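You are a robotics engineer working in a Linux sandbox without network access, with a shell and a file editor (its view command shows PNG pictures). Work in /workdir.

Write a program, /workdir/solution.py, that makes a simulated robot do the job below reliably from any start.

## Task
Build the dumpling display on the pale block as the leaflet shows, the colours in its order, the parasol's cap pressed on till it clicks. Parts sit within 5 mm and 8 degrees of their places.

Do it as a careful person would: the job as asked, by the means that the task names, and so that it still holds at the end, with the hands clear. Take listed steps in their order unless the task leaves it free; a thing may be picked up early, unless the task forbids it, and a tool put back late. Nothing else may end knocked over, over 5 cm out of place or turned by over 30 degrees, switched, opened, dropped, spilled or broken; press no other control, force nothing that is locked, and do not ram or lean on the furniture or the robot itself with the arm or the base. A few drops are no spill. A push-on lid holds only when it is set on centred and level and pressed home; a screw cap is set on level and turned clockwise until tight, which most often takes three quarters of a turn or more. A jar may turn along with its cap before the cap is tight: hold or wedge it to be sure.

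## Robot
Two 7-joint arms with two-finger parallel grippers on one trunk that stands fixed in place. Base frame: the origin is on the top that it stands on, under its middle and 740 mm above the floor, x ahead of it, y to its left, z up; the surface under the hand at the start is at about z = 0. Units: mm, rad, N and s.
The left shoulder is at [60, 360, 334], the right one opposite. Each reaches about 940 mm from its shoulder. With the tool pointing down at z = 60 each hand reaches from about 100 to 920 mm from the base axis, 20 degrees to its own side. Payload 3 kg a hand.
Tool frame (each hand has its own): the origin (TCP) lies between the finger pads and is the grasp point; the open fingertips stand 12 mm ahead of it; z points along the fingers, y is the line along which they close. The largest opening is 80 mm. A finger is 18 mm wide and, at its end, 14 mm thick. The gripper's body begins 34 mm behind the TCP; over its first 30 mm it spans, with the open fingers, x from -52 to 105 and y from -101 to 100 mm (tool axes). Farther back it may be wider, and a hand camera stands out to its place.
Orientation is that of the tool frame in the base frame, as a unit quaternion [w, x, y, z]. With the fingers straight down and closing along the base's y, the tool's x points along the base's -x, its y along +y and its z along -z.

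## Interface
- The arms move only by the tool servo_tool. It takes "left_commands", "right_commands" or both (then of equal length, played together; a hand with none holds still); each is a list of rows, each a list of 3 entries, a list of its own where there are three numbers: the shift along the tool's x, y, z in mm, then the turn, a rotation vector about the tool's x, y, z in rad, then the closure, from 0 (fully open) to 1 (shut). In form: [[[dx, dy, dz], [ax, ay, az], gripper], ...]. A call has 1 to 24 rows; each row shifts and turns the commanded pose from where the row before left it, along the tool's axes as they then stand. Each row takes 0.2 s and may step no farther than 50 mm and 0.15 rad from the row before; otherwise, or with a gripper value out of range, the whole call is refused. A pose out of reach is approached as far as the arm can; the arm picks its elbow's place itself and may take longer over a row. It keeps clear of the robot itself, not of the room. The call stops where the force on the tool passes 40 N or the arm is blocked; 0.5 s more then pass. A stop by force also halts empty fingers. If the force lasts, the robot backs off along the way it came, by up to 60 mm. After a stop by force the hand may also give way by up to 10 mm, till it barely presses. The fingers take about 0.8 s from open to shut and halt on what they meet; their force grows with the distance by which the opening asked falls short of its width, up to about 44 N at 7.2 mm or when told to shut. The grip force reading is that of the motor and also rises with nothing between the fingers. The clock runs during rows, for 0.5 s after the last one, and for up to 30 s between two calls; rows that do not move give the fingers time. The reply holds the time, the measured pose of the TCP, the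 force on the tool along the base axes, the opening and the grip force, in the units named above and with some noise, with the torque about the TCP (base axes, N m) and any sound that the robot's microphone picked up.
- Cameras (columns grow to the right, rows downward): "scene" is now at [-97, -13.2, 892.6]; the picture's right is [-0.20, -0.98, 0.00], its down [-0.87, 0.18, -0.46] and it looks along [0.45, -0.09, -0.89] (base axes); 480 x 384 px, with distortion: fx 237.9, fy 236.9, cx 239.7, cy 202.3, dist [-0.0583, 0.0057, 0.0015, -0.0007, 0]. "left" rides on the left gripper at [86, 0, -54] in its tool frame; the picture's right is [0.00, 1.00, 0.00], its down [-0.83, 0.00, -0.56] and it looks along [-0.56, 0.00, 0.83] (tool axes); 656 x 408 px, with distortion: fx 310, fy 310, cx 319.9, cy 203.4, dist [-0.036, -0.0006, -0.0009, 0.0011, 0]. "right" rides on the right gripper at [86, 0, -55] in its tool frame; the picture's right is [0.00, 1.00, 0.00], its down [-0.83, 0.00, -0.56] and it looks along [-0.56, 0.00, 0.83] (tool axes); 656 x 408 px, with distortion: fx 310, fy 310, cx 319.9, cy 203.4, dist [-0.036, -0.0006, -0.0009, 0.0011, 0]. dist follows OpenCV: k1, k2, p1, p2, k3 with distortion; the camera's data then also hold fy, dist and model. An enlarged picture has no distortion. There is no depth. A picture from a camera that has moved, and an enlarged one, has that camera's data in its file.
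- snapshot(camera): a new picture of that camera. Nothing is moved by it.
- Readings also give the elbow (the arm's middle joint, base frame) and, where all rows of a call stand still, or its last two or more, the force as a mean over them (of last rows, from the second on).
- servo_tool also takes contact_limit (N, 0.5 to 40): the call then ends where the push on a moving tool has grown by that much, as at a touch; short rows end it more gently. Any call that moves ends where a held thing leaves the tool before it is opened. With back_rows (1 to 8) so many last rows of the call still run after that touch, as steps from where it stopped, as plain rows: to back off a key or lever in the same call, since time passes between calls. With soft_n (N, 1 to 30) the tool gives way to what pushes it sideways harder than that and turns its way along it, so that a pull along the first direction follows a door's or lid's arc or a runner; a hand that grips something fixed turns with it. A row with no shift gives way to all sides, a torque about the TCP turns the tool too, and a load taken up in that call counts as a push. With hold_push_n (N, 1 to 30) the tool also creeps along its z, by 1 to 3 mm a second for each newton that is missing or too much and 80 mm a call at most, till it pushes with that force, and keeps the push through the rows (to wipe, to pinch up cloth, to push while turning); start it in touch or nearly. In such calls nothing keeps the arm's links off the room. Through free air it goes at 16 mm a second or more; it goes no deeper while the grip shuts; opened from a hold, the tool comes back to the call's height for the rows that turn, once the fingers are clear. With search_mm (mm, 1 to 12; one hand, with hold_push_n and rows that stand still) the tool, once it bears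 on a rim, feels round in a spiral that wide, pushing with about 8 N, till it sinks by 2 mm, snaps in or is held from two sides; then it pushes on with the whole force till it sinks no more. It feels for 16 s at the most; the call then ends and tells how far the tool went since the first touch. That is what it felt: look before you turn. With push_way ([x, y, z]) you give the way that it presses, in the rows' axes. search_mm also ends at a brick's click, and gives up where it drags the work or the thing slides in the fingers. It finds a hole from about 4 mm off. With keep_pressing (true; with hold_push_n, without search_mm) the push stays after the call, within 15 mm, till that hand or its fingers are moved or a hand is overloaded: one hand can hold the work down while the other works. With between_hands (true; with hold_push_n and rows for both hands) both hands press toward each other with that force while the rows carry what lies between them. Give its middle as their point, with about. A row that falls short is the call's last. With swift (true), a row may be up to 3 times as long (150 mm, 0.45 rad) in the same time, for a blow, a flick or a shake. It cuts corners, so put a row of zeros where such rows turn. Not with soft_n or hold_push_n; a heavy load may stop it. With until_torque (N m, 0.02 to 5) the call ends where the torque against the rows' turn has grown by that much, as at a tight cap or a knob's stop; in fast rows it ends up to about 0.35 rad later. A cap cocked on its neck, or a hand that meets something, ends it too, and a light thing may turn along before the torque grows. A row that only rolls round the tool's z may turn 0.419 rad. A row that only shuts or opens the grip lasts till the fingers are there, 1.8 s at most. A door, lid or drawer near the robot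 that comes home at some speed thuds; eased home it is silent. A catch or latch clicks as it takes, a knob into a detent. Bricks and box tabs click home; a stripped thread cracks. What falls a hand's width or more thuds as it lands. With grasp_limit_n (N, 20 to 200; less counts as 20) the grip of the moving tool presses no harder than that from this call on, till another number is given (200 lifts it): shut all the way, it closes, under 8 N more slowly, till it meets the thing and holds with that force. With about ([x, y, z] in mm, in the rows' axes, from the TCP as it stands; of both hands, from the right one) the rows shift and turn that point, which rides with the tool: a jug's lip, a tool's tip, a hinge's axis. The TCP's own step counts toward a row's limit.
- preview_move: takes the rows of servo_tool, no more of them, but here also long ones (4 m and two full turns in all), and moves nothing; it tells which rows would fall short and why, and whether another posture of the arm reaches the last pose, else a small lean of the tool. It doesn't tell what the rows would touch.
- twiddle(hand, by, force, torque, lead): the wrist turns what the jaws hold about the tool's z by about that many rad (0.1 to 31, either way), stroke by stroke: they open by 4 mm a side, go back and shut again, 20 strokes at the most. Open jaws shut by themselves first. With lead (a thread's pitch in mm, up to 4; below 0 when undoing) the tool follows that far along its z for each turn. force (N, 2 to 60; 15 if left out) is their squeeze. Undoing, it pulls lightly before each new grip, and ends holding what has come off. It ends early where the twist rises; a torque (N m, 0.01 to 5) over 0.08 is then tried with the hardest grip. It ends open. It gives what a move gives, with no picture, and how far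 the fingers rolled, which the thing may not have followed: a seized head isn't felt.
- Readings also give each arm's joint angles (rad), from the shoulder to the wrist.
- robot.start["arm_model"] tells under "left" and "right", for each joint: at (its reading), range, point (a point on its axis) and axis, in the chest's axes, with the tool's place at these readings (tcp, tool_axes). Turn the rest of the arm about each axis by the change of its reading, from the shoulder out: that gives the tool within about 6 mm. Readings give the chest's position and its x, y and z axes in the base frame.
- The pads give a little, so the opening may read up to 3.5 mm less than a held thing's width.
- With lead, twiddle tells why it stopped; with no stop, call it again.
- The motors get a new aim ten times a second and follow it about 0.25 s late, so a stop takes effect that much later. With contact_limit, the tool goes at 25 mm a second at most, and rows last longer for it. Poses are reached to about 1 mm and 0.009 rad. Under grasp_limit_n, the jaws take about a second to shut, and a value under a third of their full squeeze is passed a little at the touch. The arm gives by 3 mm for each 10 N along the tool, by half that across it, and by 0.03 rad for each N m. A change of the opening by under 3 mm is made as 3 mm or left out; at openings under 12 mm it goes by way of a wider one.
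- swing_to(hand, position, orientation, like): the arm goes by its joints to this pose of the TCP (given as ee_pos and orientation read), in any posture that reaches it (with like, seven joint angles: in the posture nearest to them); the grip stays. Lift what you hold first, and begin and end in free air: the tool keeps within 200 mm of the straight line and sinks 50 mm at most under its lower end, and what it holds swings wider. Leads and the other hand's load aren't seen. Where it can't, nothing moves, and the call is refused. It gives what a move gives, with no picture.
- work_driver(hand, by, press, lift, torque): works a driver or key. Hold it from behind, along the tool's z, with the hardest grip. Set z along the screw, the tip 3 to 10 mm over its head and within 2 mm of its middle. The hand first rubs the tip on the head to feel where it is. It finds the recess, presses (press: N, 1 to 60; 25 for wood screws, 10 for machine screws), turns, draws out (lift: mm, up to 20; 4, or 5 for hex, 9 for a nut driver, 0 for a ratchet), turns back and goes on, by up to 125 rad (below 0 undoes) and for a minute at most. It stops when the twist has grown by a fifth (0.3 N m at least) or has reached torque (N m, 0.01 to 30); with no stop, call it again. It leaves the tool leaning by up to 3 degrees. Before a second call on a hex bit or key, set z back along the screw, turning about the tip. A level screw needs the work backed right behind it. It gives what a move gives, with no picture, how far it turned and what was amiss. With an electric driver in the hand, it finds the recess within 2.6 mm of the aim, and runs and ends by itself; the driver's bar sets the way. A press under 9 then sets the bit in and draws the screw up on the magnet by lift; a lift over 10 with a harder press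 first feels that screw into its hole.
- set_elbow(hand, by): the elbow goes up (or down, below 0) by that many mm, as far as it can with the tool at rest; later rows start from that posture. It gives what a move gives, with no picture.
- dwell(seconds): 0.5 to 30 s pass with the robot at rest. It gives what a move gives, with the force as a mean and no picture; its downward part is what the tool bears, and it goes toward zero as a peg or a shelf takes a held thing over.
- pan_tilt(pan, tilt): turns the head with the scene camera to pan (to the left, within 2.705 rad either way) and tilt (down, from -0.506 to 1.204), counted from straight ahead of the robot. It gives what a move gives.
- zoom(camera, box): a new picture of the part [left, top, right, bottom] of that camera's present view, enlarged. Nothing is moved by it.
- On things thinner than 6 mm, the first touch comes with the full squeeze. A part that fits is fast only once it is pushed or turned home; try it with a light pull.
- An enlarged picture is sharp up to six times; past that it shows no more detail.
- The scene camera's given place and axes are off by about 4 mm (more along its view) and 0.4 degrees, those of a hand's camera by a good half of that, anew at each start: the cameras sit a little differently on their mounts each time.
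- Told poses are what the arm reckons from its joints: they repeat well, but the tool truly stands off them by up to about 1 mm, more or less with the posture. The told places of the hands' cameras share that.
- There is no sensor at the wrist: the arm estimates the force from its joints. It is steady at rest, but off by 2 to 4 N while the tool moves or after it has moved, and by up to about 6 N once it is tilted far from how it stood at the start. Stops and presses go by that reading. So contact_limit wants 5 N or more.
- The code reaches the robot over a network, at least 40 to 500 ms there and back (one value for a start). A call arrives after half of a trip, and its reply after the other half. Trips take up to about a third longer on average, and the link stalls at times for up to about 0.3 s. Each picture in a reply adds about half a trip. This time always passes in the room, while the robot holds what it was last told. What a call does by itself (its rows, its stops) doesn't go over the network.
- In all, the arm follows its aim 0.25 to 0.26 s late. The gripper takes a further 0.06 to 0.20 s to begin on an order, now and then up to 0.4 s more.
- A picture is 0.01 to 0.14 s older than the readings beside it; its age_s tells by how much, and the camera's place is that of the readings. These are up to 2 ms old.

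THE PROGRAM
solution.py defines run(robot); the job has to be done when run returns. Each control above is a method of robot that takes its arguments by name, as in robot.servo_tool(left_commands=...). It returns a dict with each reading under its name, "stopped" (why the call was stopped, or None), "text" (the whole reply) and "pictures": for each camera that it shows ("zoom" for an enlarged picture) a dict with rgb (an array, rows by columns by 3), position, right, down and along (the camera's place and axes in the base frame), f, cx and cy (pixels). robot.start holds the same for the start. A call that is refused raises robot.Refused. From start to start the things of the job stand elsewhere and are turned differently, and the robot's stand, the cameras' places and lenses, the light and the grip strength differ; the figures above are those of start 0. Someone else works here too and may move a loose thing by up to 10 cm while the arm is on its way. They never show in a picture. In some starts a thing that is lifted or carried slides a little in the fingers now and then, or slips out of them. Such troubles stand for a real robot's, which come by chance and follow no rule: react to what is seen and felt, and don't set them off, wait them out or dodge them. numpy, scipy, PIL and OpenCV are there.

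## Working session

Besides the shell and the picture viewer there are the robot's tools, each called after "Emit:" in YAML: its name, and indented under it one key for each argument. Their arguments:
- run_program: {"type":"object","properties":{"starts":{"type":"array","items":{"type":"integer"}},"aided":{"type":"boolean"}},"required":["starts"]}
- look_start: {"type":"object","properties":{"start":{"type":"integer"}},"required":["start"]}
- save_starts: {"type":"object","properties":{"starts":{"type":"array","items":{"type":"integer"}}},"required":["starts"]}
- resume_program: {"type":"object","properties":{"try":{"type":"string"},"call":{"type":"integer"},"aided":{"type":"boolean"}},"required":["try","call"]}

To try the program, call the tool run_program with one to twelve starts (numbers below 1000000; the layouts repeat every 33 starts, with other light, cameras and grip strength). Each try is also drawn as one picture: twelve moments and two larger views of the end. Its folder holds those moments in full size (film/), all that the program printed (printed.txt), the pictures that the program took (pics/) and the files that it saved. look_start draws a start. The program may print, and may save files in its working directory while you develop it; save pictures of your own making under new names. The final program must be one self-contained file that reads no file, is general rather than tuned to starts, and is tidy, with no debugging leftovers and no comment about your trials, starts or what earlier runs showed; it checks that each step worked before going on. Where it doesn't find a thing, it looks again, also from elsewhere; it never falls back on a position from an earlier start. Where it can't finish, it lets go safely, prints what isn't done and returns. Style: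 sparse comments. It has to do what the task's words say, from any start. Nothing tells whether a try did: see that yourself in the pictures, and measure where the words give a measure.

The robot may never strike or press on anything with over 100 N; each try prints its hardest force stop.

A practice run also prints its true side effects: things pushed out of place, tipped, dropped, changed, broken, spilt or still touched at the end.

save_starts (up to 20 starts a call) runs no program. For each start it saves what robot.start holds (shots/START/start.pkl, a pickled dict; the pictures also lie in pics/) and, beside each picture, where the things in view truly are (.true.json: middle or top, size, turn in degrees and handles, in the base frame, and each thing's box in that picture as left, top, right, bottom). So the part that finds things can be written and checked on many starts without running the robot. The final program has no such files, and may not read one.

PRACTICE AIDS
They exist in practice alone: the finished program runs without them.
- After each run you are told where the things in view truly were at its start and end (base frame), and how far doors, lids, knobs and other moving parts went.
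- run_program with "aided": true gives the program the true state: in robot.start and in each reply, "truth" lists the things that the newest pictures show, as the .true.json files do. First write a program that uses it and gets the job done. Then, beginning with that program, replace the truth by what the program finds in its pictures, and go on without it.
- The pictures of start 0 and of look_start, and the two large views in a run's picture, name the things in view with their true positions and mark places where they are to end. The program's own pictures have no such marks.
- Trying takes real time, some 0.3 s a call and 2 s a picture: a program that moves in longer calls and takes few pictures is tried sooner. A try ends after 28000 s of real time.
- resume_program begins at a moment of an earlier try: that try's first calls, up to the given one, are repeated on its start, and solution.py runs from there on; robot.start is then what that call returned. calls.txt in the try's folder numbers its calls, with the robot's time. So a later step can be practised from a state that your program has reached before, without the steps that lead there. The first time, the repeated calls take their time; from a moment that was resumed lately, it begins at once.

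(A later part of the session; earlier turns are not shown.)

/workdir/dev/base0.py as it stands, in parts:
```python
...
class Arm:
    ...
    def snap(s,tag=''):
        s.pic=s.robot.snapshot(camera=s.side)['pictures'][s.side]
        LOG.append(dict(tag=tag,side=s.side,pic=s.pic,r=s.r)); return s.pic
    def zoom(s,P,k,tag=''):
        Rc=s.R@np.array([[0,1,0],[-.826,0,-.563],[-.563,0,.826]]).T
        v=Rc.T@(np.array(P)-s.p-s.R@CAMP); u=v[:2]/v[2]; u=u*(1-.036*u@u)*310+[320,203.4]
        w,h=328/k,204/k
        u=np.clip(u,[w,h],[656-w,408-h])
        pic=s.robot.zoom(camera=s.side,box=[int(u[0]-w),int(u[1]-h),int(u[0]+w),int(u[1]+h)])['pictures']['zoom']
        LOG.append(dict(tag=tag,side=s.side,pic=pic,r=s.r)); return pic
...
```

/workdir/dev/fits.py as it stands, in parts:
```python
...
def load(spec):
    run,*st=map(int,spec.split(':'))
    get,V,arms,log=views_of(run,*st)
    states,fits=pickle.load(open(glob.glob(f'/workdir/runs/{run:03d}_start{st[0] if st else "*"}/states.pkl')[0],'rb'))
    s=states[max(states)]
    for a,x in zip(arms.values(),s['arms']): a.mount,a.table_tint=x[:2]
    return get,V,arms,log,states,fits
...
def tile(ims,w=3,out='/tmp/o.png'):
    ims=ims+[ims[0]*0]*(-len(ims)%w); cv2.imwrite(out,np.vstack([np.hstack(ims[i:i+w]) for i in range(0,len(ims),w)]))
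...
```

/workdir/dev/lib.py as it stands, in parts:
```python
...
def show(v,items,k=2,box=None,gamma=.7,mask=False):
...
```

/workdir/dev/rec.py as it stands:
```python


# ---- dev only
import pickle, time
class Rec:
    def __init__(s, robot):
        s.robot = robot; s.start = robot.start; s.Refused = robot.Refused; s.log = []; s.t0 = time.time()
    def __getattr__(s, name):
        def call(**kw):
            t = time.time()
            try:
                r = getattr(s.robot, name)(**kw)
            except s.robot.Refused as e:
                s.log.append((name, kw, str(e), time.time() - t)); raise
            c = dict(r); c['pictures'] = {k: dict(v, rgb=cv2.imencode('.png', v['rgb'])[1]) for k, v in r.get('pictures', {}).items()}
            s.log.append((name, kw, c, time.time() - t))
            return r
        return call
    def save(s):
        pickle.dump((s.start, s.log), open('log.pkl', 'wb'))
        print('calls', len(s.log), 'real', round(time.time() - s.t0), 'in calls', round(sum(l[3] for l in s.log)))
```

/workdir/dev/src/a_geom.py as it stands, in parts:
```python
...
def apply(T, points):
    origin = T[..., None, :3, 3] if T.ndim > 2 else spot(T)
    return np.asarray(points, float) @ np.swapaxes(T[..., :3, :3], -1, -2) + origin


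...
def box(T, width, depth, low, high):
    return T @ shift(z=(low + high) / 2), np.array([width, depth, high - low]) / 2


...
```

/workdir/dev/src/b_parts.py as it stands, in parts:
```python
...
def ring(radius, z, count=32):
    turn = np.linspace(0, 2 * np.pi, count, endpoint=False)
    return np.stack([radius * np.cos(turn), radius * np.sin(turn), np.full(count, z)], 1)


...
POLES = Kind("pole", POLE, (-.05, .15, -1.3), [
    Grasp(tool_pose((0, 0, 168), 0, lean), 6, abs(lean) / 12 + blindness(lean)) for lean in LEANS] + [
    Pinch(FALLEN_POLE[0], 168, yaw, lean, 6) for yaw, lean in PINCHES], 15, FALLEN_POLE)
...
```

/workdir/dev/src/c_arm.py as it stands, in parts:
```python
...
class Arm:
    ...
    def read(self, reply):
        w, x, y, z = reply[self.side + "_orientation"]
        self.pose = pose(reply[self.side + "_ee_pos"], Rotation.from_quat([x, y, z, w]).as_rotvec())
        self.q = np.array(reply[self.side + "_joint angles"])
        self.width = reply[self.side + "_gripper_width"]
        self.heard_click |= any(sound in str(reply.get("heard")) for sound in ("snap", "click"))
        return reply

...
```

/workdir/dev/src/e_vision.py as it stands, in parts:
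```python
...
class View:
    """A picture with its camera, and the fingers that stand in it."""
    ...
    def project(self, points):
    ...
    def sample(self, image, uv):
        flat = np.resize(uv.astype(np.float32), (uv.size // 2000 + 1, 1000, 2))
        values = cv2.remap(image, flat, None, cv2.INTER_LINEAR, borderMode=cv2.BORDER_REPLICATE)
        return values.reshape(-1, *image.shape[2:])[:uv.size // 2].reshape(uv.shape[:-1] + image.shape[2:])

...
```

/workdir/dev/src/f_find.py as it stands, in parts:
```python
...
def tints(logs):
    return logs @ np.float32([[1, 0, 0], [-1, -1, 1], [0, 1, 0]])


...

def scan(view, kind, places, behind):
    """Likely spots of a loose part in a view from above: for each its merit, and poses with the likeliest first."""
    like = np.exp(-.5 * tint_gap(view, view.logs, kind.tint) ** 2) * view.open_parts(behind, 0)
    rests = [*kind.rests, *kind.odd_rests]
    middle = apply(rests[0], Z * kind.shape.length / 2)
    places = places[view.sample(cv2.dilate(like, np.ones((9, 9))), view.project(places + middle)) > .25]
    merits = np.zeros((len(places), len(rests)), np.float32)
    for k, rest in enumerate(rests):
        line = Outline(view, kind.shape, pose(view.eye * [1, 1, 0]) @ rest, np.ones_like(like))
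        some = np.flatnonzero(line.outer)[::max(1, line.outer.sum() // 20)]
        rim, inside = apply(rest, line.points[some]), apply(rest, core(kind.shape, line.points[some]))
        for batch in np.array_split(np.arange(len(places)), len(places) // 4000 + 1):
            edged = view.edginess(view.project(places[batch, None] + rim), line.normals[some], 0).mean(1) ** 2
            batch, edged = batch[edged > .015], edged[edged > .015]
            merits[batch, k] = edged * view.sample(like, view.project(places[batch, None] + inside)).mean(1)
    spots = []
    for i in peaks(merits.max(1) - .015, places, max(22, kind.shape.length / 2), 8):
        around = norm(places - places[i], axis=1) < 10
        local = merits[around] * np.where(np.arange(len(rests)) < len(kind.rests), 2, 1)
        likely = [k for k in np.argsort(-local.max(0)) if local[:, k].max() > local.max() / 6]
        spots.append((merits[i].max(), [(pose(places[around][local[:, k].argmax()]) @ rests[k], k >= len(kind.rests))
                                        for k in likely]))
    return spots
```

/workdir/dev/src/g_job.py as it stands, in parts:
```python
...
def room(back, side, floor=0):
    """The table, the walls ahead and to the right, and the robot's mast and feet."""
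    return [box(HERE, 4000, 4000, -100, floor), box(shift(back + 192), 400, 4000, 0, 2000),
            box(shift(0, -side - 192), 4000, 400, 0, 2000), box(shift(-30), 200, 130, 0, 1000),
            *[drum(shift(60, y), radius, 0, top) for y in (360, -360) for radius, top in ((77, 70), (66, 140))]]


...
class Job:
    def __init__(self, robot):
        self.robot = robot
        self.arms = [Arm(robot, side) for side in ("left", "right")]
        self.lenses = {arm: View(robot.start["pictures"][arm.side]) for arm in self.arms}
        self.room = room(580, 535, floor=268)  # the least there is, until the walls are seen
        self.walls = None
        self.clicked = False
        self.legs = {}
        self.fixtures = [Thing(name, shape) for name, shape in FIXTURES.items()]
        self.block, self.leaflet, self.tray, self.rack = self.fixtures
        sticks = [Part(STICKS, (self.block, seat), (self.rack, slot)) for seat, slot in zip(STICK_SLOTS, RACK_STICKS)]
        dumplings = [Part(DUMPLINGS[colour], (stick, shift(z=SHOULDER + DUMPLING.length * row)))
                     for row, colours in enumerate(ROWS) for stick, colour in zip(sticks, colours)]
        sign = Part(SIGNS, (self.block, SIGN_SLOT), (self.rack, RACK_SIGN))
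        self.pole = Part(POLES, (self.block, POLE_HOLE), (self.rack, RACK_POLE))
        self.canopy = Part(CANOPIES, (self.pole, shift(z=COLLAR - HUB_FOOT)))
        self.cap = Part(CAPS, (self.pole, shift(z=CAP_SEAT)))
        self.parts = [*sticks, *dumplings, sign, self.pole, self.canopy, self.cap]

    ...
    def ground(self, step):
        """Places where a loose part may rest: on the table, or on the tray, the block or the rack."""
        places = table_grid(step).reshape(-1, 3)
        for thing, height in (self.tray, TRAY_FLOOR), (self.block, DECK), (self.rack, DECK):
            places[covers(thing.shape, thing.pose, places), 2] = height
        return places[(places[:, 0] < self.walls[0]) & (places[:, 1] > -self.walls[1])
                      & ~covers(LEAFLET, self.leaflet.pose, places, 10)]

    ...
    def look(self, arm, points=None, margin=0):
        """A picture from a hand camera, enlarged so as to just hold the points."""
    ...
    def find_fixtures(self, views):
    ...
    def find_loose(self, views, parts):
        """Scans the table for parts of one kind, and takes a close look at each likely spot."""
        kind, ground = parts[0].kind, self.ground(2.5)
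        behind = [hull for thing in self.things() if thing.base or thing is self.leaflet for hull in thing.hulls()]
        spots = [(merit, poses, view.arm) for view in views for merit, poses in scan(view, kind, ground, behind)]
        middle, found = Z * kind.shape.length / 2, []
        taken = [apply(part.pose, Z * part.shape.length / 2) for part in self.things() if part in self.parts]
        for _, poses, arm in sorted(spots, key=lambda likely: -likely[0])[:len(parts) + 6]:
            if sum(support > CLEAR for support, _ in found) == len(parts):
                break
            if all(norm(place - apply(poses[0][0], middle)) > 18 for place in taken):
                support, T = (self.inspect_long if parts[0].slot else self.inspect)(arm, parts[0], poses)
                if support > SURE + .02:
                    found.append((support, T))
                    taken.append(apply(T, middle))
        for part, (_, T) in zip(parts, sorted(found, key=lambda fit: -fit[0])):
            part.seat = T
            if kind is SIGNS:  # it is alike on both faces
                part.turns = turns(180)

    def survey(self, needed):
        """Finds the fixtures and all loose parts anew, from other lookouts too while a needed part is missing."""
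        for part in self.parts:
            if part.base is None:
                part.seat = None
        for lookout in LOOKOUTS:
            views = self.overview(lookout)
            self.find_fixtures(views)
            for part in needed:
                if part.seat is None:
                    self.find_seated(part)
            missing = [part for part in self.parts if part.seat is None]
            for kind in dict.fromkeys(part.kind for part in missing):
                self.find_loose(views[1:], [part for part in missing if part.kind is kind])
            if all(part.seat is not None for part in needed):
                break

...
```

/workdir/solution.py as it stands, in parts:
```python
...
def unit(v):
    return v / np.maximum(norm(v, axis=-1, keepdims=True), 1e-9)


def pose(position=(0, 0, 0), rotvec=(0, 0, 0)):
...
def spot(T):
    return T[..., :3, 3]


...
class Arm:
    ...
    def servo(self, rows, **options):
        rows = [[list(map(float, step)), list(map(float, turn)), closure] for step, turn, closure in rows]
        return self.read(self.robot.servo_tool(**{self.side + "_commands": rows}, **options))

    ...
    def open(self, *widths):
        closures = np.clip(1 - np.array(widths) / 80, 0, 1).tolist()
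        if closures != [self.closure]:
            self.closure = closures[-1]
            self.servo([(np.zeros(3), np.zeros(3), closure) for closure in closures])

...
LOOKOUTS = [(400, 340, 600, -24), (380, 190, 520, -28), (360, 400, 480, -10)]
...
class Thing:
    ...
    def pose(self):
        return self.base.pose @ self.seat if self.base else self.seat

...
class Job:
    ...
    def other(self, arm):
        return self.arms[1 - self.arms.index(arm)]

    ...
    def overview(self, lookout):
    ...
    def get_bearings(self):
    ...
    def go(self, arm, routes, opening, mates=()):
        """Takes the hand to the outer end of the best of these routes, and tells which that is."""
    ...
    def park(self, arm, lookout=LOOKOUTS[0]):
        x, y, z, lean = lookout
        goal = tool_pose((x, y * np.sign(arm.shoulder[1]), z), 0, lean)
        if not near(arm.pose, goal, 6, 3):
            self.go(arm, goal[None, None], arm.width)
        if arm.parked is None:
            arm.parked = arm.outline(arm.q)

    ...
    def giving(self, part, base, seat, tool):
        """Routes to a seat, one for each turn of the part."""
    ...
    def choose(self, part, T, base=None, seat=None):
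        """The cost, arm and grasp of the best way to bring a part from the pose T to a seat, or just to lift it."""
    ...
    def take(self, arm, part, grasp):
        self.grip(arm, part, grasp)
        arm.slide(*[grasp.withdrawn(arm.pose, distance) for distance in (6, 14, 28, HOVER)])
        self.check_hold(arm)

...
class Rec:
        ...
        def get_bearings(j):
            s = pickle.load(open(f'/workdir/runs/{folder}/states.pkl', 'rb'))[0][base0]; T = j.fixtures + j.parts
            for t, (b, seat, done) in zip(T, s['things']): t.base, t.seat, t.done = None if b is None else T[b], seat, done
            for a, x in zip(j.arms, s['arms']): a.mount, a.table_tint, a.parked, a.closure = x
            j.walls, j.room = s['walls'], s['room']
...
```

```bash
cd /workdir; ls runs/031_start12; tail -3 runs/031_start12/calls.txt; tail -42 runs/031_start12/solution.py | cut -c1-220; head -c 600 dev/fake.py
```

```text
calls.txt
film
film.png
log.pkl
pics
printed.txt
solution.py
222 375.1 s zoom
223 375.4 s zoom
224 375.7 s zoom
                r = getattr(s.robot, name)(**kw)
            except s.robot.Refused as e:
                s.log.append((name, kw, str(e), time.time() - t)); raise
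            c = dict(r); c['pictures'] = {k: dict(v, rgb=cv2.imencode('.png', v['rgb'])[1]) for k, v in r.get('pictures', {}).items()}
            s.log.append((name, kw, c, time.time() - t))
            return r
        return call
    def save(s):
        pickle.dump((s.start, s.log), open('log.pkl', 'wb'))
        print('calls', len(s.log), 'real', round(time.time() - s.t0), 'in calls', round(sum(l[3] for l in s.log)))

import pickle, os
def run(robot):
    r=Rec(robot); j=Job(r); j.get_bearings(); rng=np.random.default_rng(int(abs(r.start['left_ee_pos'][0])*10)); print(os.getcwd())
    def drop(p):
        _,arm,g=j.choose(p,p.pose,*p.home); j.park(j.other(arm)); a=spot(p.pose); j.take(arm,p,g)
        b=spot(p.place); s=rng.uniform(.25,.9); d=(b-a)*[1,1,0]
        routes,mates=j.giving(p,*p.home,inv(arm.in_hand)); top=routes[0,-1,2,3]; h=arm.pose[2,3]+(top-arm.pose[2,3])*s
        for extra in (0,40,80,120):
            try:
                j.go(arm,(pose(d*s+Z*(h-arm.pose[2,3]+extra))@arm.pose)[None,None],g.opening); break
            except Trouble: pass
        step=arm.pose[:3,:3].T@(unit(d)*12+Z*4); arm.closure=1-(g.width+6)/80
        print(p.name,'dropped from',spot(arm.pose).round())
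        arm.servo([(step,np.zeros(3),arm.closure)]*3); arm.held=None
    for p in j.parts[:2]: j.install(p)
    for p in j.parts[2:4]+j.parts[4:12]+j.parts[16:]:
        try: drop(p)
        except Trouble as e: print(p.name,e)
        except Exception as e: print(p.name,repr(e))
        if p in j.parts[2:4]+[j.pole]: p.base,p.seat=p.home
        else: p.base=p.seat=None
    seen={}
    j.overview(LOOKOUTS[0])
    for n,k,x,_ in r.log[-4:]:
        for t in x.get('truth',[]): seen[t['name'],round(t['centre'][0]),round(t['centre'][1])]=t
    for t in seen.values():
        c=np.array(t['centre']); arm=min(j.arms,key=lambda a:norm(spot(a.pose)-c))
        if 'dump' in t['name'] or 'cap' in t['name']: j.look(arm,c+ring(20,0))
        print(len(r.log),{k:v for k,v in t.items() if k in('name','centre','size','tilt','tilt_deg')})
    print(t)
    r.save()
import pickle,numpy as np
from scipy.spatial.transform import Rotation
class Fake:
    """kinematic stand-in, to catch coding slips before a real try"""
    class Refused(Exception): pass
    def __init__(s,S,start):
        s.S=S; s.start=start; s.state=dict(start); s.arms={k:S.Arm(s,k) for k in ('left','right')}
    def put(s,side,T,q):
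        x,y,z,w=Rotation.from_matrix(T[:3,:3]).as_quat()
        s.state.update({side+'_ee_pos':T[:3,3].tolist(),side+'_orientation':[w,x,y,z],side+'_joint angles':list(q),'pictures':{}}); s.arms[side].read(s.state)
    def servo_tool(s,**k):
        for side
```

```bash
cd /workdir; cat > dev/probe6.py <<'E'

import pickle, os
def run(robot):
    r=Rec(robot); j=Job(r); j.get_bearings(); rng=np.random.default_rng(int(abs(r.start['left_ee_pos'][0])*10))
    def drop(p):
        _,arm,g=j.choose(p,p.pose,*p.home); j.park(j.other(arm)); a=spot(p.pose); j.take(arm,p,g)
        b=spot(p.place); s=rng.uniform(.2,1); d=(b-a)*[1,1,0]
        routes=j.giving(p,*p.home,inv(arm.in_hand)); top=routes[0,-1,2,3]; h=arm.pose[2,3]+(top-arm.pose[2,3])*s
        for extra in (rng.choice([0,0,60]),40,80,120):
            try:
                j.go(arm,(pose(d*s+rng.normal(size=3)*[25,0,0]+Z*(h-arm.pose[2,3]+extra))@arm.pose)[None,None],g.opening); break
            except Trouble: pass
        step=arm.pose[:3,:3].T@(unit(d)*rng.uniform(5,30)+Z*4); arm.closure=1-(g.width+6)/80
        arm.servo([(step,np.zeros(3),arm.closure)]*3); arm.held=None
    for p in j.parts[:4]+j.parts[16:18]:
        try: drop(p)
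        except Exception as e: print(p.name,repr(e))
        p.base=p.seat=None
    n=len(r.log); j.overview(LOOKOUTS[0])
    for a in j.arms:
        for x,y in itertools.product((0,212,424),(0,132,264)): r.zoom(camera=a.side,box=[x,y,x+232,y+144])
    T=j.fixtures+j.parts
    pickle.dump((dict(things=[(None if t.base is None else T.index(t.base), t.seat, 0) for t in T],
            arms=[(a.mount, a.table_tint, a.parked, a.closure) for a in j.arms], walls=j.walls, room=j.room),n),open('state.pkl','wb'))
    r.save()
E
cat dev/src/[a-z]_*.py dev/rec.py dev/probe6.py > solution.py
```

```text
(no output)
```

Emit:
run_program:
  starts: [1,3,8,14,23,29]
  aided: true

```text
start 1: the program ran to its end; ended at 192 s after 118 calls; force stops 0; side effects: none; picture: runs/036_start1/film.png
truly, at the start (base frame, mm): bamboo stick middle [372.0, -170.0, 85.0], turned -89.0 degrees; bamboo stick middle [373.0, -215.0, 85.0], turned -89.0 degrees; bamboo stick middle [373.0, -260.0, 85.0], turned -89.0 degrees; bamboo stick middle [374.0, -305.0, 85.0], turned -89.0 degrees; green dumpling middle [365.0, 336.0, 18.0], turned -92.0 degrees; white dumpling middle [491.0, 393.0, 18.0], turned -92.0 degrees; pink dumpling middle [308.0, 462.0, 18.0], turned -92.0 degrees; brown dumpling middle [427.0, 333.0, 18.0], turned -92.0 degrees; yellow dumpling middle [370.0, 460.0, 18.0], turned -92.0 degrees; green dumpling middle [431.0, 457.0, 18.0], turned -92.0 degrees; green dumpling middle [305.0, 400.0, 18.0], turned -92.0 degrees; white dumpling middle [429.0, 395.0, 18.0], turned -92.0 degrees; pink dumpling middle [489.0, 331.0, 18.0], turned -92.0 degrees; brown dumpling middle [303.0, 338.0, 18.0], turned -92.0 degrees; yellow dumpling middle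 [493.0, 455.0, 18.0], turned -92.0 degrees; green dumpling middle [367.0, 398.0, 18.0], turned -92.0 degrees
truly, at the end (base frame, mm): bamboo stick middle [365.0, 223.0, 34.0], turned 179.0 degrees; bamboo stick middle [283.0, -53.0, 2.0], turned 4.0 degrees; bamboo stick middle [258.0, -63.0, 20.0], turned -90.0 degrees; bamboo stick middle [230.0, -205.0, 2.0], turned -86.0 degrees; green dumpling middle [365.0, 336.0, 18.0], turned -92.0 degrees; white dumpling middle [491.0, 393.0, 18.0], turned -92.0 degrees; pink dumpling middle [308.0, 462.0, 18.0], turned -92.0 degrees; brown dumpling middle [427.0, 333.0, 18.0], turned -92.0 degrees; yellow dumpling middle [370.0, 460.0, 18.0], turned -92.0 degrees; green dumpling middle [431.0, 457.0, 18.0], turned -92.0 degrees; green dumpling middle [305.0, 400.0, 18.0], turned -92.0 degrees; white dumpling middle [429.0, 395.0, 18.0], turned -92.0 degrees; pink dumpling middle [489.0, 331.0, 18.0], turned -92.0 degrees; brown dumpling middle [303.0, 338.0, 18.0], turned -92.0 degrees; yellow dumpling middle [493.0, 455.0, 18.0], turned -92.0 degrees; green dumpling middle [367.0, 398.0, 18.0], turned -92.0 degrees
calls 118 real 347 in calls 296

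start 3: the program ran to its end; ended at 150 s after 118 calls; force stops 0; side effects: none; picture: runs/036_start3/film.png
truly, at the start (base frame, mm): bamboo stick middle [372.0, -378.0, 85.0], turned -81.0 degrees; bamboo stick middle [379.0, -422.0, 85.0], turned -81.0 degrees; bamboo stick middle [386.0, -467.0, 85.0], turned -81.0 degrees; bamboo stick middle [393.0, -511.0, 85.0], turned -81.0 degrees; green dumpling middle [281.0, 209.0, 18.0], turned -102.0 degrees; white dumpling middle [415.0, 245.0, 18.0], turned -102.0 degrees; pink dumpling middle [245.0, 343.0, 18.0], turned -102.0 degrees; brown dumpling middle [341.0, 197.0, 18.0], turned -102.0 degrees; yellow dumpling middle [305.0, 331.0, 18.0], turned -102.0 degrees; green dumpling middle [366.0, 318.0, 18.0], turned -102.0 degrees; green dumpling middle [232.0, 282.0, 18.0], turned -102.0 degrees; white dumpling middle [354.0, 257.0, 18.0], turned -102.0 degrees; pink dumpling middle [402.0, 184.0, 18.0], turned -102.0 degrees; brown dumpling middle [220.0, 221.0, 18.0], turned -102.0 degrees; yellow dumpling middle [427.0, 306.0, 18.0], turned -102.0 degrees; green dumpling middle [293.0, 270.0, 18.0], turned -102.0 degrees
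truly, at the end (base frame, mm): bamboo stick middle [310.0, -296.0, 2.0], turned 91.0 degrees; bamboo stick middle [315.0, -261.0, 34.0], turned -93.0 degrees; bamboo stick middle [284.0, -153.0, 24.0], turned -77.0 degrees; bamboo stick middle [294.0, -321.0, 2.0], turned 90.0 degrees; green dumpling middle [281.0, 209.0, 18.0], turned -102.0 degrees; white dumpling middle [415.0, 245.0, 18.0], turned -102.0 degrees; pink dumpling middle [245.0, 343.0, 18.0], turned -102.0 degrees; brown dumpling middle [341.0, 197.0, 18.0], turned -102.0 degrees; yellow dumpling middle [305.0, 331.0, 18.0], turned -102.0 degrees; green dumpling middle [366.0, 318.0, 18.0], turned -102.0 degrees; green dumpling middle [232.0, 282.0, 18.0], turned -102.0 degrees; white dumpling middle [354.0, 257.0, 18.0], turned -102.0 degrees; pink dumpling middle [402.0, 184.0, 18.0], turned -102.0 degrees; brown dumpling middle [220.0, 221.0, 18.0], turned -102.0 degrees; yellow dumpling middle [427.0, 306.0, 18.0], turned -102.0 degrees; green dumpling middle [293.0, 270.0, 18.0], turned -102.0 degrees
calls 118 real 307 in calls 247

start 8: the program ran to its end; ended at 184 s after 116 calls; force stops 0; side effects: none; picture: runs/036_start8/film.png
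truly, at the start (base frame, mm): bamboo stick middle [401.0, -451.0, 85.0], turned -93.0 degrees; green dumpling middle [296.0, 164.0, 18.0], turned -79.0 degrees; white dumpling middle [405.0, 249.0, 18.0], turned -79.0 degrees; pink dumpling middle [210.0, 273.0, 18.0], turned -79.0 degrees; brown dumpling middle [356.0, 176.0, 18.0], turned -79.0 degrees; yellow dumpling middle [271.0, 286.0, 18.0], turned -79.0 degrees; green dumpling middle [332.0, 298.0, 18.0], turned -79.0 degrees; green dumpling middle [222.0, 212.0, 18.0], turned -79.0 degrees; white dumpling middle [344.0, 237.0, 18.0], turned -79.0 degrees; pink dumpling middle [417.0, 189.0, 18.0], turned -79.0 degrees; brown dumpling middle [235.0, 152.0, 18.0], turned -79.0 degrees; yellow dumpling middle [392.0, 310.0, 18.0], turned -79.0 degrees; green dumpling middle [283.0, 225.0, 18.0], turned -79.0 degrees; blue sign middle [471.0, -386.0, 63.0], turned -93.0 degrees; parasol pole middle [465.0, -477.0, 102.0], turned -93.0 degrees; display leaflet middle [597.0, -92.0, 133.0], turned -85.0 degrees
truly, at the end (base frame, mm): bamboo stick middle [257.0, -108.0, 20.0], turned -94.0 degrees; bamboo stick middle [263.0, -129.0, 21.0], turned -91.0 degrees; bamboo stick middle [302.0, -149.0, 34.0], turned 84.0 degrees; bamboo stick middle [266.0, -365.0, 2.0], turned -93.0 degrees; green dumpling middle [296.0, 164.0, 18.0], turned -79.0 degrees; white dumpling middle [405.0, 249.0, 18.0], turned -79.0 degrees; pink dumpling middle [210.0, 273.0, 18.0], turned -79.0 degrees; brown dumpling middle [356.0, 176.0, 18.0], turned -79.0 degrees; yellow dumpling middle [271.0, 286.0, 18.0], turned -79.0 degrees; green dumpling middle [332.0, 298.0, 18.0], turned -79.0 degrees; green dumpling middle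 [222.0, 212.0, 18.0], turned -79.0 degrees; white dumpling middle [344.0, 237.0, 18.0], turned -79.0 degrees; pink dumpling middle [417.0, 189.0, 18.0], turned -79.0 degrees; brown dumpling middle [235.0, 152.0, 18.0], turned -79.0 degrees; yellow dumpling middle [392.0, 310.0, 18.0], turned -79.0 degrees; green dumpling middle [283.0, 225.0, 18.0], turned -79.0 degrees
calls 116 real 353 in calls 283

start 14: the program ran to its end; ended at 181 s after 119 calls; force stops 0; side effects: none; picture: runs/036_start14/film.png
truly, at the start (base frame, mm): bamboo stick middle [334.0, -322.0, 85.0], turned -94.0 degrees; bamboo stick middle [331.0, -367.0, 85.0], turned -94.0 degrees; bamboo stick middle [328.0, -412.0, 85.0], turned -94.0 degrees; bamboo stick middle [325.0, -457.0, 85.0], turned -94.0 degrees; green dumpling middle [323.0, 157.0, 18.0], turned -85.0 degrees; white dumpling middle [442.0, 230.0, 18.0], turned -85.0 degrees; pink dumpling middle [251.0, 275.0, 18.0], turned -85.0 degrees; brown dumpling middle [385.0, 163.0, 18.0], turned -85.0 degrees; yellow dumpling middle [313.0, 281.0, 18.0], turned -85.0 degrees; green dumpling middle [374.0, 286.0, 18.0], turned -85.0 degrees; green dumpling middle [256.0, 214.0, 18.0], turned -85.0 degrees; white dumpling middle [380.0, 224.0, 18.0], turned -85.0 degrees; pink dumpling middle [447.0, 168.0, 18.0], turned -85.0 degrees; brown dumpling middle [262.0, 152.0, 18.0], turned -85.0 degrees; yellow dumpling middle [436.0, 292.0, 18.0], turned -85.0 degrees; green dumpling middle [318.0, 219.0, 18.0], turned -85.0 degrees
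truly, at the end (base frame, mm): bamboo stick middle [327.0, -139.0, 34.0], turned -155.0 degrees; bamboo stick middle [253.0, -284.0, 2.0], turned -93.0 degrees; bamboo stick middle [267.0, -220.0, 4.0], turned -21.0 degrees; bamboo stick middle [282.0, -170.0, 24.0], turned -100.0 degrees; green dumpling middle [323.0, 157.0, 18.0], turned -85.0 degrees; white dumpling middle [442.0, 230.0, 18.0], turned -85.0 degrees; pink dumpling middle [251.0, 275.0, 18.0], turned -85.0 degrees; brown dumpling middle [385.0, 163.0, 18.0], turned -85.0 degrees; yellow dumpling middle [313.0, 281.0, 18.0], turned -85.0 degrees; green dumpling middle [374.0, 286.0, 18.0], turned -85.0 degrees; green dumpling middle [256.0, 214.0, 18.0], turned -85.0 degrees; white dumpling middle [380.0, 224.0, 18.0], turned -85.0 degrees; pink dumpling middle [447.0, 168.0, 18.0], turned -85.0 degrees; brown dumpling middle [262.0, 152.0, 18.0], turned -85.0 degrees; yellow dumpling middle [436.0, 292.0, 18.0], turned -85.0 degrees; green dumpling middle [318.0, 219.0, 18.0], turned -85.0 degrees
calls 119 real 356 in calls 284

start 23: the program ran to its end; ended at 162 s after 117 calls; force stops 0; side effects: none; picture: runs/036_start23/film.png
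truly, at the start (base frame, mm): bamboo stick middle [406.0, -360.0, 85.0], turned -96.0 degrees; bamboo stick middle [402.0, -404.0, 85.0], turned -96.0 degrees; bamboo stick middle [397.0, -449.0, 85.0], turned -96.0 degrees; bamboo stick middle [392.0, -494.0, 85.0], turned -96.0 degrees; green dumpling middle [425.0, 173.0, 18.0], turned -91.0 degrees; white dumpling middle [551.0, 233.0, 18.0], turned -91.0 degrees; pink dumpling middle [366.0, 298.0, 18.0], turned -91.0 degrees; brown dumpling middle [487.0, 172.0, 18.0], turned -91.0 degrees; yellow dumpling middle [428.0, 297.0, 18.0], turned -91.0 degrees; green dumpling middle [490.0, 296.0, 18.0], turned -91.0 degrees; green dumpling middle [365.0, 236.0, 18.0], turned -91.0 degrees; white dumpling middle [489.0, 234.0, 18.0], turned -91.0 degrees; pink dumpling middle [549.0, 171.0, 18.0], turned -91.0 degrees; brown dumpling middle [363.0, 174.0, 18.0], turned -91.0 degrees; yellow dumpling middle [552.0, 295.0, 18.0], turned -91.0 degrees; green dumpling middle [427.0, 235.0, 18.0], turned -91.0 degrees
truly, at the end (base frame, mm): bamboo stick middle [228.0, 4.0, 2.0], turned 10.0 degrees; bamboo stick middle [328.0, -155.0, 34.0], turned 37.0 degrees; bamboo stick middle [324.0, -174.0, 37.0], turned 8.0 degrees; bamboo stick middle [269.0, -204.0, 23.0], turned -96.0 degrees; green dumpling middle [425.0, 173.0, 18.0], turned -91.0 degrees; white dumpling middle [551.0, 233.0, 18.0], turned -91.0 degrees; pink dumpling middle [366.0, 298.0, 18.0], turned -91.0 degrees; brown dumpling middle [487.0, 172.0, 18.0], turned -91.0 degrees; yellow dumpling middle [428.0, 297.0, 18.0], turned -91.0 degrees; green dumpling middle [490.0, 296.0, 18.0], turned -91.0 degrees; green dumpling middle [365.0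, 236.0, 18.0], turned -91.0 degrees; white dumpling middle [489.0, 234.0, 18.0], turned -91.0 degrees; pink dumpling middle [549.0, 171.0, 18.0], turned -91.0 degrees; brown dumpling middle [363.0, 174.0, 18.0], turned -91.0 degrees; yellow dumpling middle [552.0, 295.0, 18.0], turned -91.0 degrees; green dumpling middle [427.0, 235.0, 18.0], turned -91.0 degrees
calls 117 real 329 in calls 267

start 29: the program ran to its end; ended at 192 s after 122 calls; force stops 0; side effects: none; picture: runs/036_start29/film.png
truly, at the start (base frame, mm): bamboo stick middle [339.0, -256.0, 85.0], turned -105.0 degrees; bamboo stick middle [327.0, -299.0, 85.0], turned -105.0 degrees; bamboo stick middle [315.0, -343.0, 85.0], turned -105.0 degrees; bamboo stick middle [303.0, -386.0, 85.0], turned -105.0 degrees; green dumpling middle [262.0, 293.0, 18.0], turned -103.0 degrees; white dumpling middle [397.0, 327.0, 18.0], turned -103.0 degrees; pink dumpling middle [229.0, 428.0, 18.0], turned -103.0 degrees; brown dumpling middle [322.0, 280.0, 18.0], turned -103.0 degrees; yellow dumpling middle [289.0, 414.0, 18.0], turned -103.0 degrees; green dumpling middle [350.0, 401.0, 18.0], turned -103.0 degrees; green dumpling middle [215.0, 367.0, 18.0], turned -103.0 degrees; white dumpling middle [336.0, 340.0, 18.0], turned -103.0 degrees; pink dumpling middle [383.0, 266.0, 18.0], turned -103.0 degrees; brown dumpling middle [201.0, 307.0, 18.0], turned -103.0 degrees; yellow dumpling middle [410.0, 387.0, 18.0], turned -103.0 degrees; green dumpling middle [276.0, 354.0, 18.0], turned -103.0 degrees
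truly, at the end (base frame, mm): bamboo stick middle [254.0, 111.0, 19.0], turned -103.0 degrees; bamboo stick middle [274.0, 6.0, 22.0], turned -111.0 degrees; bamboo stick middle [250.0, -65.0, 18.0], turned -112.0 degrees; bamboo stick middle [303.0, -60.0, 34.0], turned -118.0 degrees; green dumpling middle [262.0, 293.0, 18.0], turned -103.0 degrees; white dumpling middle [397.0, 327.0, 18.0], turned -103.0 degrees; pink dumpling middle [229.0, 428.0, 18.0], turned -103.0 degrees; brown dumpling middle [322.0, 280.0, 18.0], turned -103.0 degrees; yellow dumpling middle [289.0, 414.0, 18.0], turned -103.0 degrees; green dumpling middle [350.0, 401.0, 18.0], turned -103.0 degrees; green dumpling middle [215.0, 367.0, 18.0], turned -103.0 degrees; white dumpling middle [336.0, 340.0, 18.0], turned -103.0 degrees; pink dumpling middle [383.0, 266.0, 18.0], turned -103.0 degrees; brown dumpling middle [201.0, 307.0, 18.0], turned -103.0 degrees; yellow dumpling middle [410.0, 387.0, 18.0], turned -103.0 degrees; green dumpling middle [276.0, 354.0, 18.0], turned -103.0 degrees
calls 122 real 351 in calls 290
```

```bash
cd /workdir; cat > dev/fall.py <<'E'
import sys; sys.path.insert(0,'/workdir')
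from dev.fits import *
class Emu:
    def __init__(s,start,log):
        s.start=start; s.snap={}; s.tiles={'left':[],'right':[]}; s.calls=0
        for n,k,r,t in log:
            if isinstance(r,str): continue
            for c,p in r['pictures'].items():
                p=dict(p,rgb=cv2.imdecode(p['rgb'],1))
                if n=='snapshot': s.snap[c]=p
                if n=='zoom': s.tiles[k['camera']].append((k['box'],p))
    def snapshot(s,camera): return dict(pictures={camera:s.snap[camera]})
    def zoom(s,camera,box):
        s.calls+=1; b=s.snap[camera]; k=656/(box[2]-box[0]); ax=lambda p:np.array([p['right'],p['down'],p['along']]); K=lambda p:np.array([[p['f'],0,p['cx']],[0,p.get('fy',p['f']),p['cy']],[0,0,1]])
        p={key:b[key] for key in('position','right','down','along')}; p.update(f=b['f']*k,cx=(b['cx']-box[0])*k,cy=(b['cy']-box[1])*k)
        out=np.zeros((408,656,3),np.uint8)
        for _,t in [(0,b)]+s.tiles[camera][-9:]:
            H=K(p)@ax(p)@ax(t).T@inv(K(t)); m=np.zeros(t['rgb'].shape[:2],np.uint8); m[2:-2,2:-2]=1
            m=cv2.warpPerspective(m,H,(656,408),flags=cv2.INTER_NEAREST)>0; out[m]=cv2.warpPerspective(t['rgb'],H,(656,408),flags=cv2.INTER_CUBIC)[m]
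        return dict(pictures=dict(zoom=dict(p,rgb=out)))
def fallen(st,run=36):
    d=f'/workdir/runs/{run:03d}_start{st}'; s0,log=pickle.load(open(d+'/log.pkl','rb')); s,n=pickle.load(open(d+'/state.pkl','rb'))
    j=Job(Emu(s0,log[n:])); T=j.fixtures+j.parts
    for t,(b,seat,done) in zip(T,s['things']): t.base,t.seat,t.done=None if b is None else T[b],seat,done
    r=[l[2] for l in log if isinstance(l[2],dict) and 'left_ee_pos' in l[2]][-1]
    for a,x in zip(j.arms,s['arms']): a.mount,a.table_tint,a.parked,a.closure=x; a.read(r)
    j.walls=s['walls']; j.room=room(*j.walls); truth={}
    for l in log[n:]:
        for t in l[2].get('truth',[]) if isinstance(l[2],dict) else []:
            if any(w in t['name'] for w in('stick','sign','pole')): truth[t['name'].split()[-1],round(t['centre'][0]/2),round(t['centre'][1]/2)]=t
    return j,list(truth.values())
if __name__=='__main__':
  for st in map(int,sys.argv[1:]):
    j,truth=fallen(st); views=[j.look(a) for a in j.arms]; out=f'{st}:'; sup={}; _i=Job.inspect_long
    def ins(j,a,p,ps):
        v=_i(j,a,p,ps); sup[v[1].tobytes()]=v[0]; return v
    j.inspect_long=lambda *a:ins(j,*a)
    for ps in (j.parts[:4],[j.parts[16]],[j.pole]):
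        t0=time.time(); c0=j.robot.calls; j.find_loose(views,ps); tr=[t for t in truth if ps[0].name in t['name']]; out+=f'\n  {ps[0].name} {time.time()-t0:.0f}s {j.robot.calls-c0}z'
        for t in tr:
            c=np.array(t['centre']); got=[p for p in ps if p.seat is not None]
            p=min(got,key=lambda p:norm(apply(p.pose,Z*p.shape.length/2)-c),default=None)
            out+=f' | {c.round()}'+(f' err {(apply(p.pose,Z*p.shape.length/2)-c).round(1)} up {p.pose[2,2]:.2f} s{sup[p.pose.tobytes()]:.2f}' if p else ' none')
    print(out,flush=True); pickle.dump([p.seat for p in j.parts],open(f'/tmp/fall{st}.pkl','wb'))
E
cat > dev/fall.sh <<'E'
export OMP_NUM_THREADS=1 OPENBLAS_NUM_THREADS=1; cd /workdir
echo ${@:-1 3 8 14 23 29} | tr ' ' '\n' | xargs -P2 -I{} sh -c 'python3 - {} < dev/fall.py' | sed 's/  */ /g; s/\[ /[/g; s/\. / /g; s/\.\]/]/g'
E
chmod +x dev/fall.sh; time timeout 570 dev/fall.sh
```

```text
1:
 stick 68s 20z | [365 223 34] err [0.8 -0.1 -0.1] up 0.00 s0.59 | [283 -53 2] err [-23.4 -10.8 18.2] up -0.26 s0.76 | [258 -63 20] err [1.4 -0.9 0.1] up -0.26 s0.76 | [230 -205 2] err [1.3 -1.2 0.1] up 0.00 s0.81
 sign 9s 2z
 pole 12s 2z
3:
 stick 77s 18z | [310 -296 2] err [-16.9 -24.7 0 ] up 0.00 s0.69 | [315 -261 34] err [-21.9 -59.7 -32 ] up 0.00 s0.69 | [284 -153 24] err [9.1 -167.7 -22 ] up 0.00 s0.69 | [294 -321 2] err [-0.9 0.3 0 ] up 0.00 s0.69
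 sign 4s 2z
 pole 16s 6z
8:
 stick 97s 20z | [257 -108 20] err [11 -255.9 -13.1] up -0.23 s0.87 | [263 -129 21] err [5 -234.9 -14.1] up -0.23 s0.87 | [302 -149 34] err [-34 -214.9 -27.1] up -0.23 s0.87 | [266 -365 2] err [2 1.1 4.9] up -0.23 s0.87
 sign 4s 2z
 pole 15s 6z
14:
 stick 87s 18z | [327 -139 34] err [51.8 -30.6 6.8] up 0.11 s0.58 | [253 -284 2] err [125.8 114.4 38.8] up 0.11 s0.58 | [267 -220 4] err [111.8 50.4 36.8] up 0.11 s0.58 | [282 -170 24] err [96.8 0.4 16.8] up 0.11 s0.58
 sign 16s 6z
 pole 27s 14z
23:
 stick 86s 20z | [228 4 2] err [43.7 -209.5 21.8] up -0.29 s0.72 | [328 -155 34] err [-56.3 -50.5 -10.2] up -0.29 s0.72 | [324 -174 37] err [-52.3 -31.5 -13.2] up -0.29 s0.72 | [269 -204 23] err [2.7 -1.5 0.8] up -0.29 s0.72
 sign 4s 2z
 pole 30s 12z
29:
 stick 95s 20z | [254 111 19] err [12.6 141.6 -17.8] up -0.00 s0.58 | [274 6 22] err [-25.1 -71.2 -3.5] up -0.23 s0.83 | [250 -65 18] err [-1 -0.2 0.5] up -0.23 s0.82 | [303 -60 34] err [-54 -5.2 -15.5] up -0.23 s0.82
 sign 9s 2z
 pole 14s 2z
real	5m48.071s
user	10m17.442s
sys	0m43.490s
```

```bash
cd /workdir; python3 - <<'E'
import sys; sys.path.insert(0,'/workdir')
from dev.fall import *
ims=[]
for st in (1,3,8,14,23,29):
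    j,truth=fallen(st); seats=pickle.load(open(f'/tmp/fall{st}.pkl','rb')); a=j.arms[1]
    v=j.look(a,np.array([[130,230 if st in(1,29) else 120,0],[130,-420,0],[480,-420,0],[480,120,0]]))
    im=show(v,[(p.shape,s) for p,s in zip(j.parts,seats) if p.slot and s is not None],k=1); ims.append(cv2.resize(im,(656,408)))
tile(ims,3)
E
```

```text
(no output)
```

View /tmp/o.png

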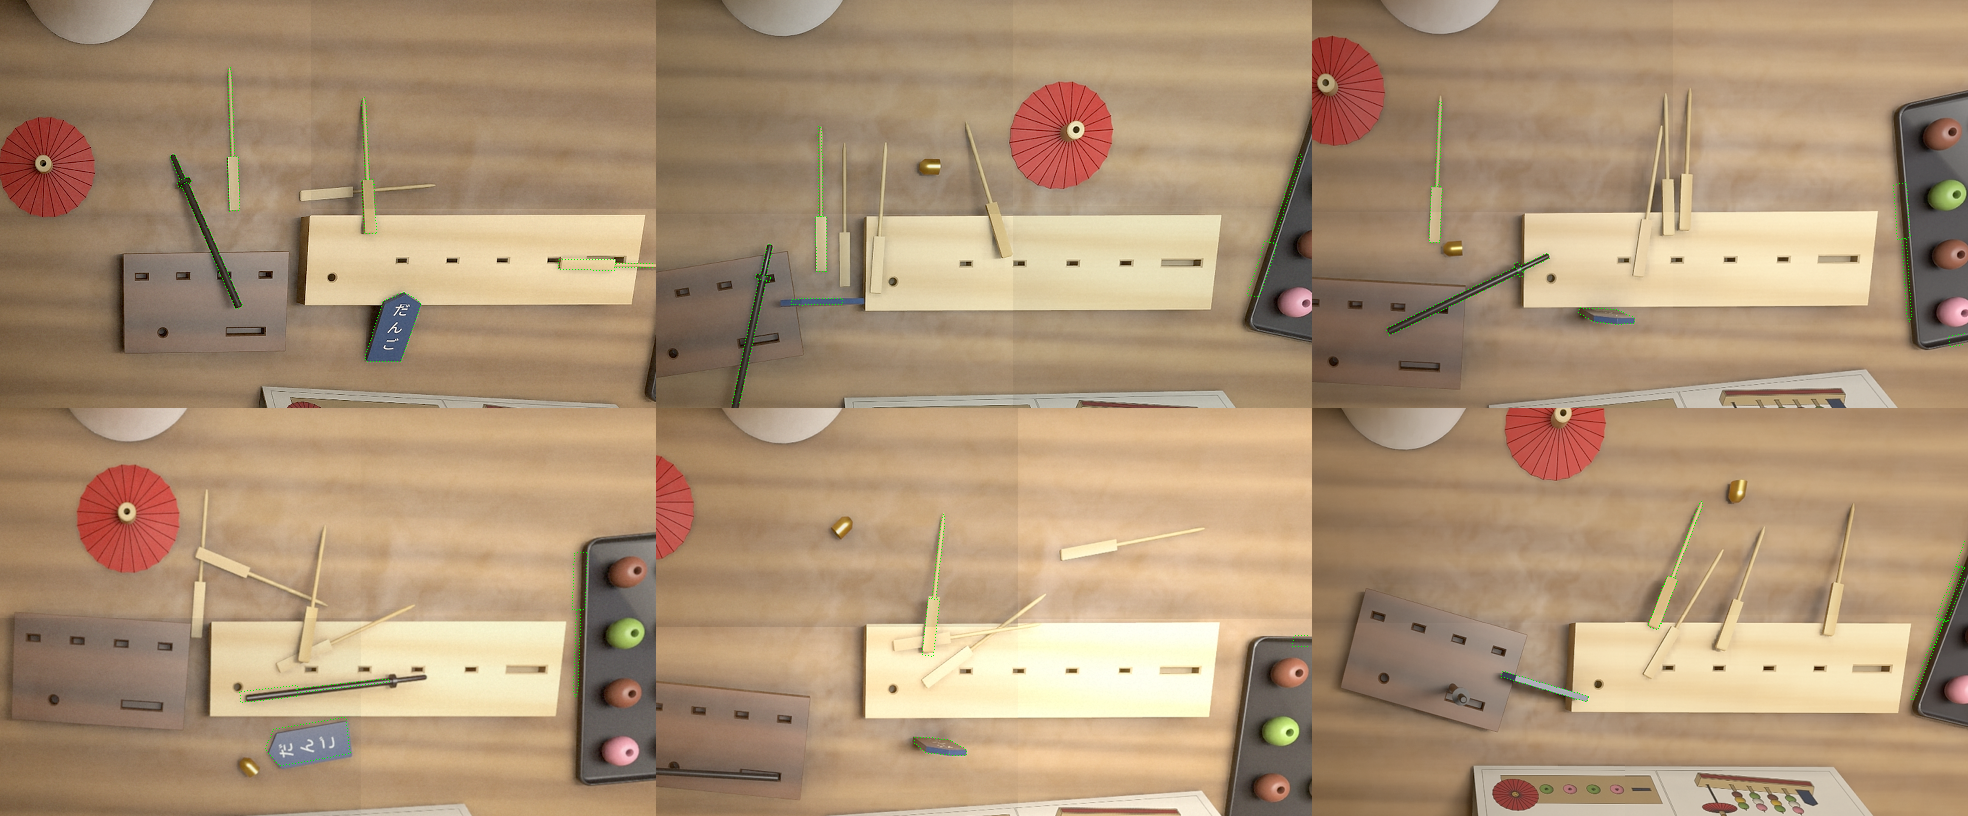

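```bash
cd /workdir; python3 - <<'E'
from dev.ed import *
rep(F,'def scan(','''def changed(view, before, places):
    """Those of the places that look different than they did in an earlier view."""
    now = view.sample(view.logs, view.project(places))
    low, high = (before.sample(spread(before.logs, np.ones((3, 3))), before.project(places))
                 for spread in (cv2.erode, cv2.dilate))
    now -= np.median(now - (low + high) / 2, 0)
    return places[np.maximum(now - high, low - now).max(1) > .035]


def scan(''')
rep(G,'''        spots = [(merit, poses, view.arm) for view in views for merit, poses in scan(view, kind, ground, behind)]
''','''        spots = []
        for view in views:
            places = changed(view, self.first_views[view.arm], ground) if parts[0].slot else ground
            spots += [(merit, poses, view.arm) for merit, poses in scan(view, kind, places, behind)]
''')
rep(G,"            views = self.overview(lookout)\n            self.find_fixtures(views)\n","            views = self.overview(lookout)\n            self.first_views = self.first_views or dict(zip(self.arms, views[1:]))\n            self.find_fixtures(views)\n")
rep(G,"        self.walls = None\n","        self.walls = self.first_views = None\n")
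rep(F,"max(22, kind.shape.length / 2), 8)","max(22, kind.shape.length / 3), 8)")
rep('dev/fall.py',"    j.walls=s['walls']; j.room","""    j.first_views={}
    for nm,k,x,_ in log[:n]:
        if nm=='snapshot' and k['camera']!='scene':
            a=j.arms[k['camera']=='right']; p=x['pictures'][a.side]; j.first_views[a]=View(dict(p,rgb=cv2.imdecode(p['rgb'],1)),a)
    j.walls=s['walls']; j.room""")
rep('dev/fall.py',"        for t in tr:\n","        if not tr and ps[0].seat is not None: out+=f' {spot(ps[0].pose).round()} up {ps[0].pose[2,2]:.2f} s{sup[ps[0].pose.tobytes()]:.2f}'\n        for t in tr:\n")
E
time timeout 570 dev/fall.sh
```

```text
3:
 stick 23s 8z | [310 -296 2] err [-16.9 -24.7 0 ] up 0.00 s0.69 | [315 -261 34] err [-0.1 0.3 0.1] up -0.00 s0.66 | [284 -153 24] err [-0.1 0.9 1.5] up -0.32 s0.77 | [294 -321 2] err [-0.9 0.3 0 ] up 0.00 s0.69
 sign 5s 2z [401 -333 -2] up 0.98 s0.80
 pole 5s 2z [518 -415 36] up 0.02 s0.84
1:
 stick 42s 18z | [365 223 34] err [0.8 -0.1 -0.1] up 0.00 s0.59 | [283 -53 2] err [-23.4 -10.8 18.2] up -0.26 s0.76 | [258 -63 20] err [1.4 -0.9 0.1] up -0.26 s0.76 | [230 -205 2] err [1.3 -1.2 0.1] up 0.00 s0.81
 sign 11s 2z [477 -21 3] up 0.43 s0.74
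 pole 7s 2z [409 -203 55] up -0.28 s0.88
8:
 stick 34s 14z | [257 -108 20] err [0.8 0.4 1.3] up -0.26 s0.84 | [263 -129 21] err [-0.1 0.8 1 ] up -0.27 s0.83 | [302 -149 34] err [0.4 1 1.3] up 0.01 s0.72 | [266 -365 2] err [2 1.1 4.9] up -0.23 s0.87
 sign 6s 2z [417 -190 1] up 1.00 s0.74
 pole 10s 4z [433 -416 40] up -0.02 s0.79
23:
 stick 42s 18z | [228 4 2] err [1.5 -2.2 0.2] up -0.00 s0.65 | [328 -155 34] err [-56.3 -50.5 -10.2] up -0.29 s0.72 | [324 -174 37] err [-52.3 -31.5 -13.2] up -0.29 s0.72 | [269 -204 23] err [2.6 -1.5 0.8] up -0.29 s0.71
 sign 5s 2z [438 -198 67] up -1.00 s0.57
 pole 8s 4z [471 -367 36] up 0.02 s0.86
14:
 stick 44s 18z | [327 -139 34] err [-45.1 -30.9 -5 ] up -0.30 s0.65 | [253 -284 2] err [-1 0.9 4.5] up 0.01 s0.60 | [267 -220 4] err [-4.7 -6.3 -5.1] up -0.03 s0.73 | [282 -170 24] err [-0.1 0.1 5 ] up -0.30 s0.65
 sign 37s 10z [432 -121 3] up -0.00 s0.54
 pole 28s 14z [398 322 12] up -0.01 s0.54
29:
 stick 22s 8z | [254 111 19] err [-0.1 -0.4 1.2] up -0.25 s0.76 | [274 6 22] err [-0.9 -0.4 0.6] up -0.28 s0.78 | [250 -65 18] err [-1 -0.2 0.5] up -0.23 s0.82 | [303 -60 34] err [-54 -5.2 -15.5] up -0.23 s0.82
 sign 8s 2z [390 -170 52] up -0.01 s0.88
 pole 10s 6z [161 291 3] up -0.01 s0.68
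real	3m2.241s
user	5m31.018s
sys	0m8.533s
```

```bash
cd /workdir; OMP_NUM_THREADS=1 python3 - <<'E'
import sys; sys.path.insert(0,'/workdir')
from dev.fall import *
ims=[]
for st,k in ((14,16),(23,16),(8,3),(29,17)):
    j,truth=fallen(st); seats=pickle.load(open(f'/tmp/fall{st}.pkl','rb')); p=j.parts[k]
    if k==3: k=min(range(4),key=lambda i:spot(seats[i])[1] if seats[i] is not None else 0)
    for a in j.arms:
        v=j.look(a,apply(seats[k],Z*p.shape.length/2)+ring(p.shape.length/2+15,0))
        ims.append(cv2.resize(show(v,[(p.shape,seats[k])],k=1),(492,306)))
tile(ims,4)
j,_=fallen(14); g=j.ground(2.5)
for a in j.arms:
    v=j.look(a); pl=changed(v,j.first_views[a],g); print(len(pl),[(round(float(m),3),spot(ps[0][0]).round().tolist()) for m,ps in scan(v,POLES,pl,[])])
    print(tints(v.sample(v.logs,v.project(np.array([[385,y,38.] for y in (-150,-120,-90)]))))-a.table_tint)
E
```

```text
23096 [(0.025, [390.0, -462.0, 36.0])]
[[-0.16 -0.02  0.41]
 [-0.23 -0.02  0.47]
 [-0.26 -0.01  0.5 ]]
6208 [(0.179, [485.0, 154.0, 8.0]), (0.14, [208.0, 339.0, 8.0]), (0.126, [239.0, 113.0, 8.0]), (0.075, [266.0, 328.0, 4.0]), (0.055, [201.0, 322.0, 4.0]), (0.049, [181.0, 118.0, 8.0]), (0.045, [-17.0, -690.0, 4.0]), (0.039, [328.0, 112.0, 8.0])]
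[[-0.09  0.01  0.34]
 [-0.08  0.02  0.36]
 [-0.11 -0.    0.4 ]]
```

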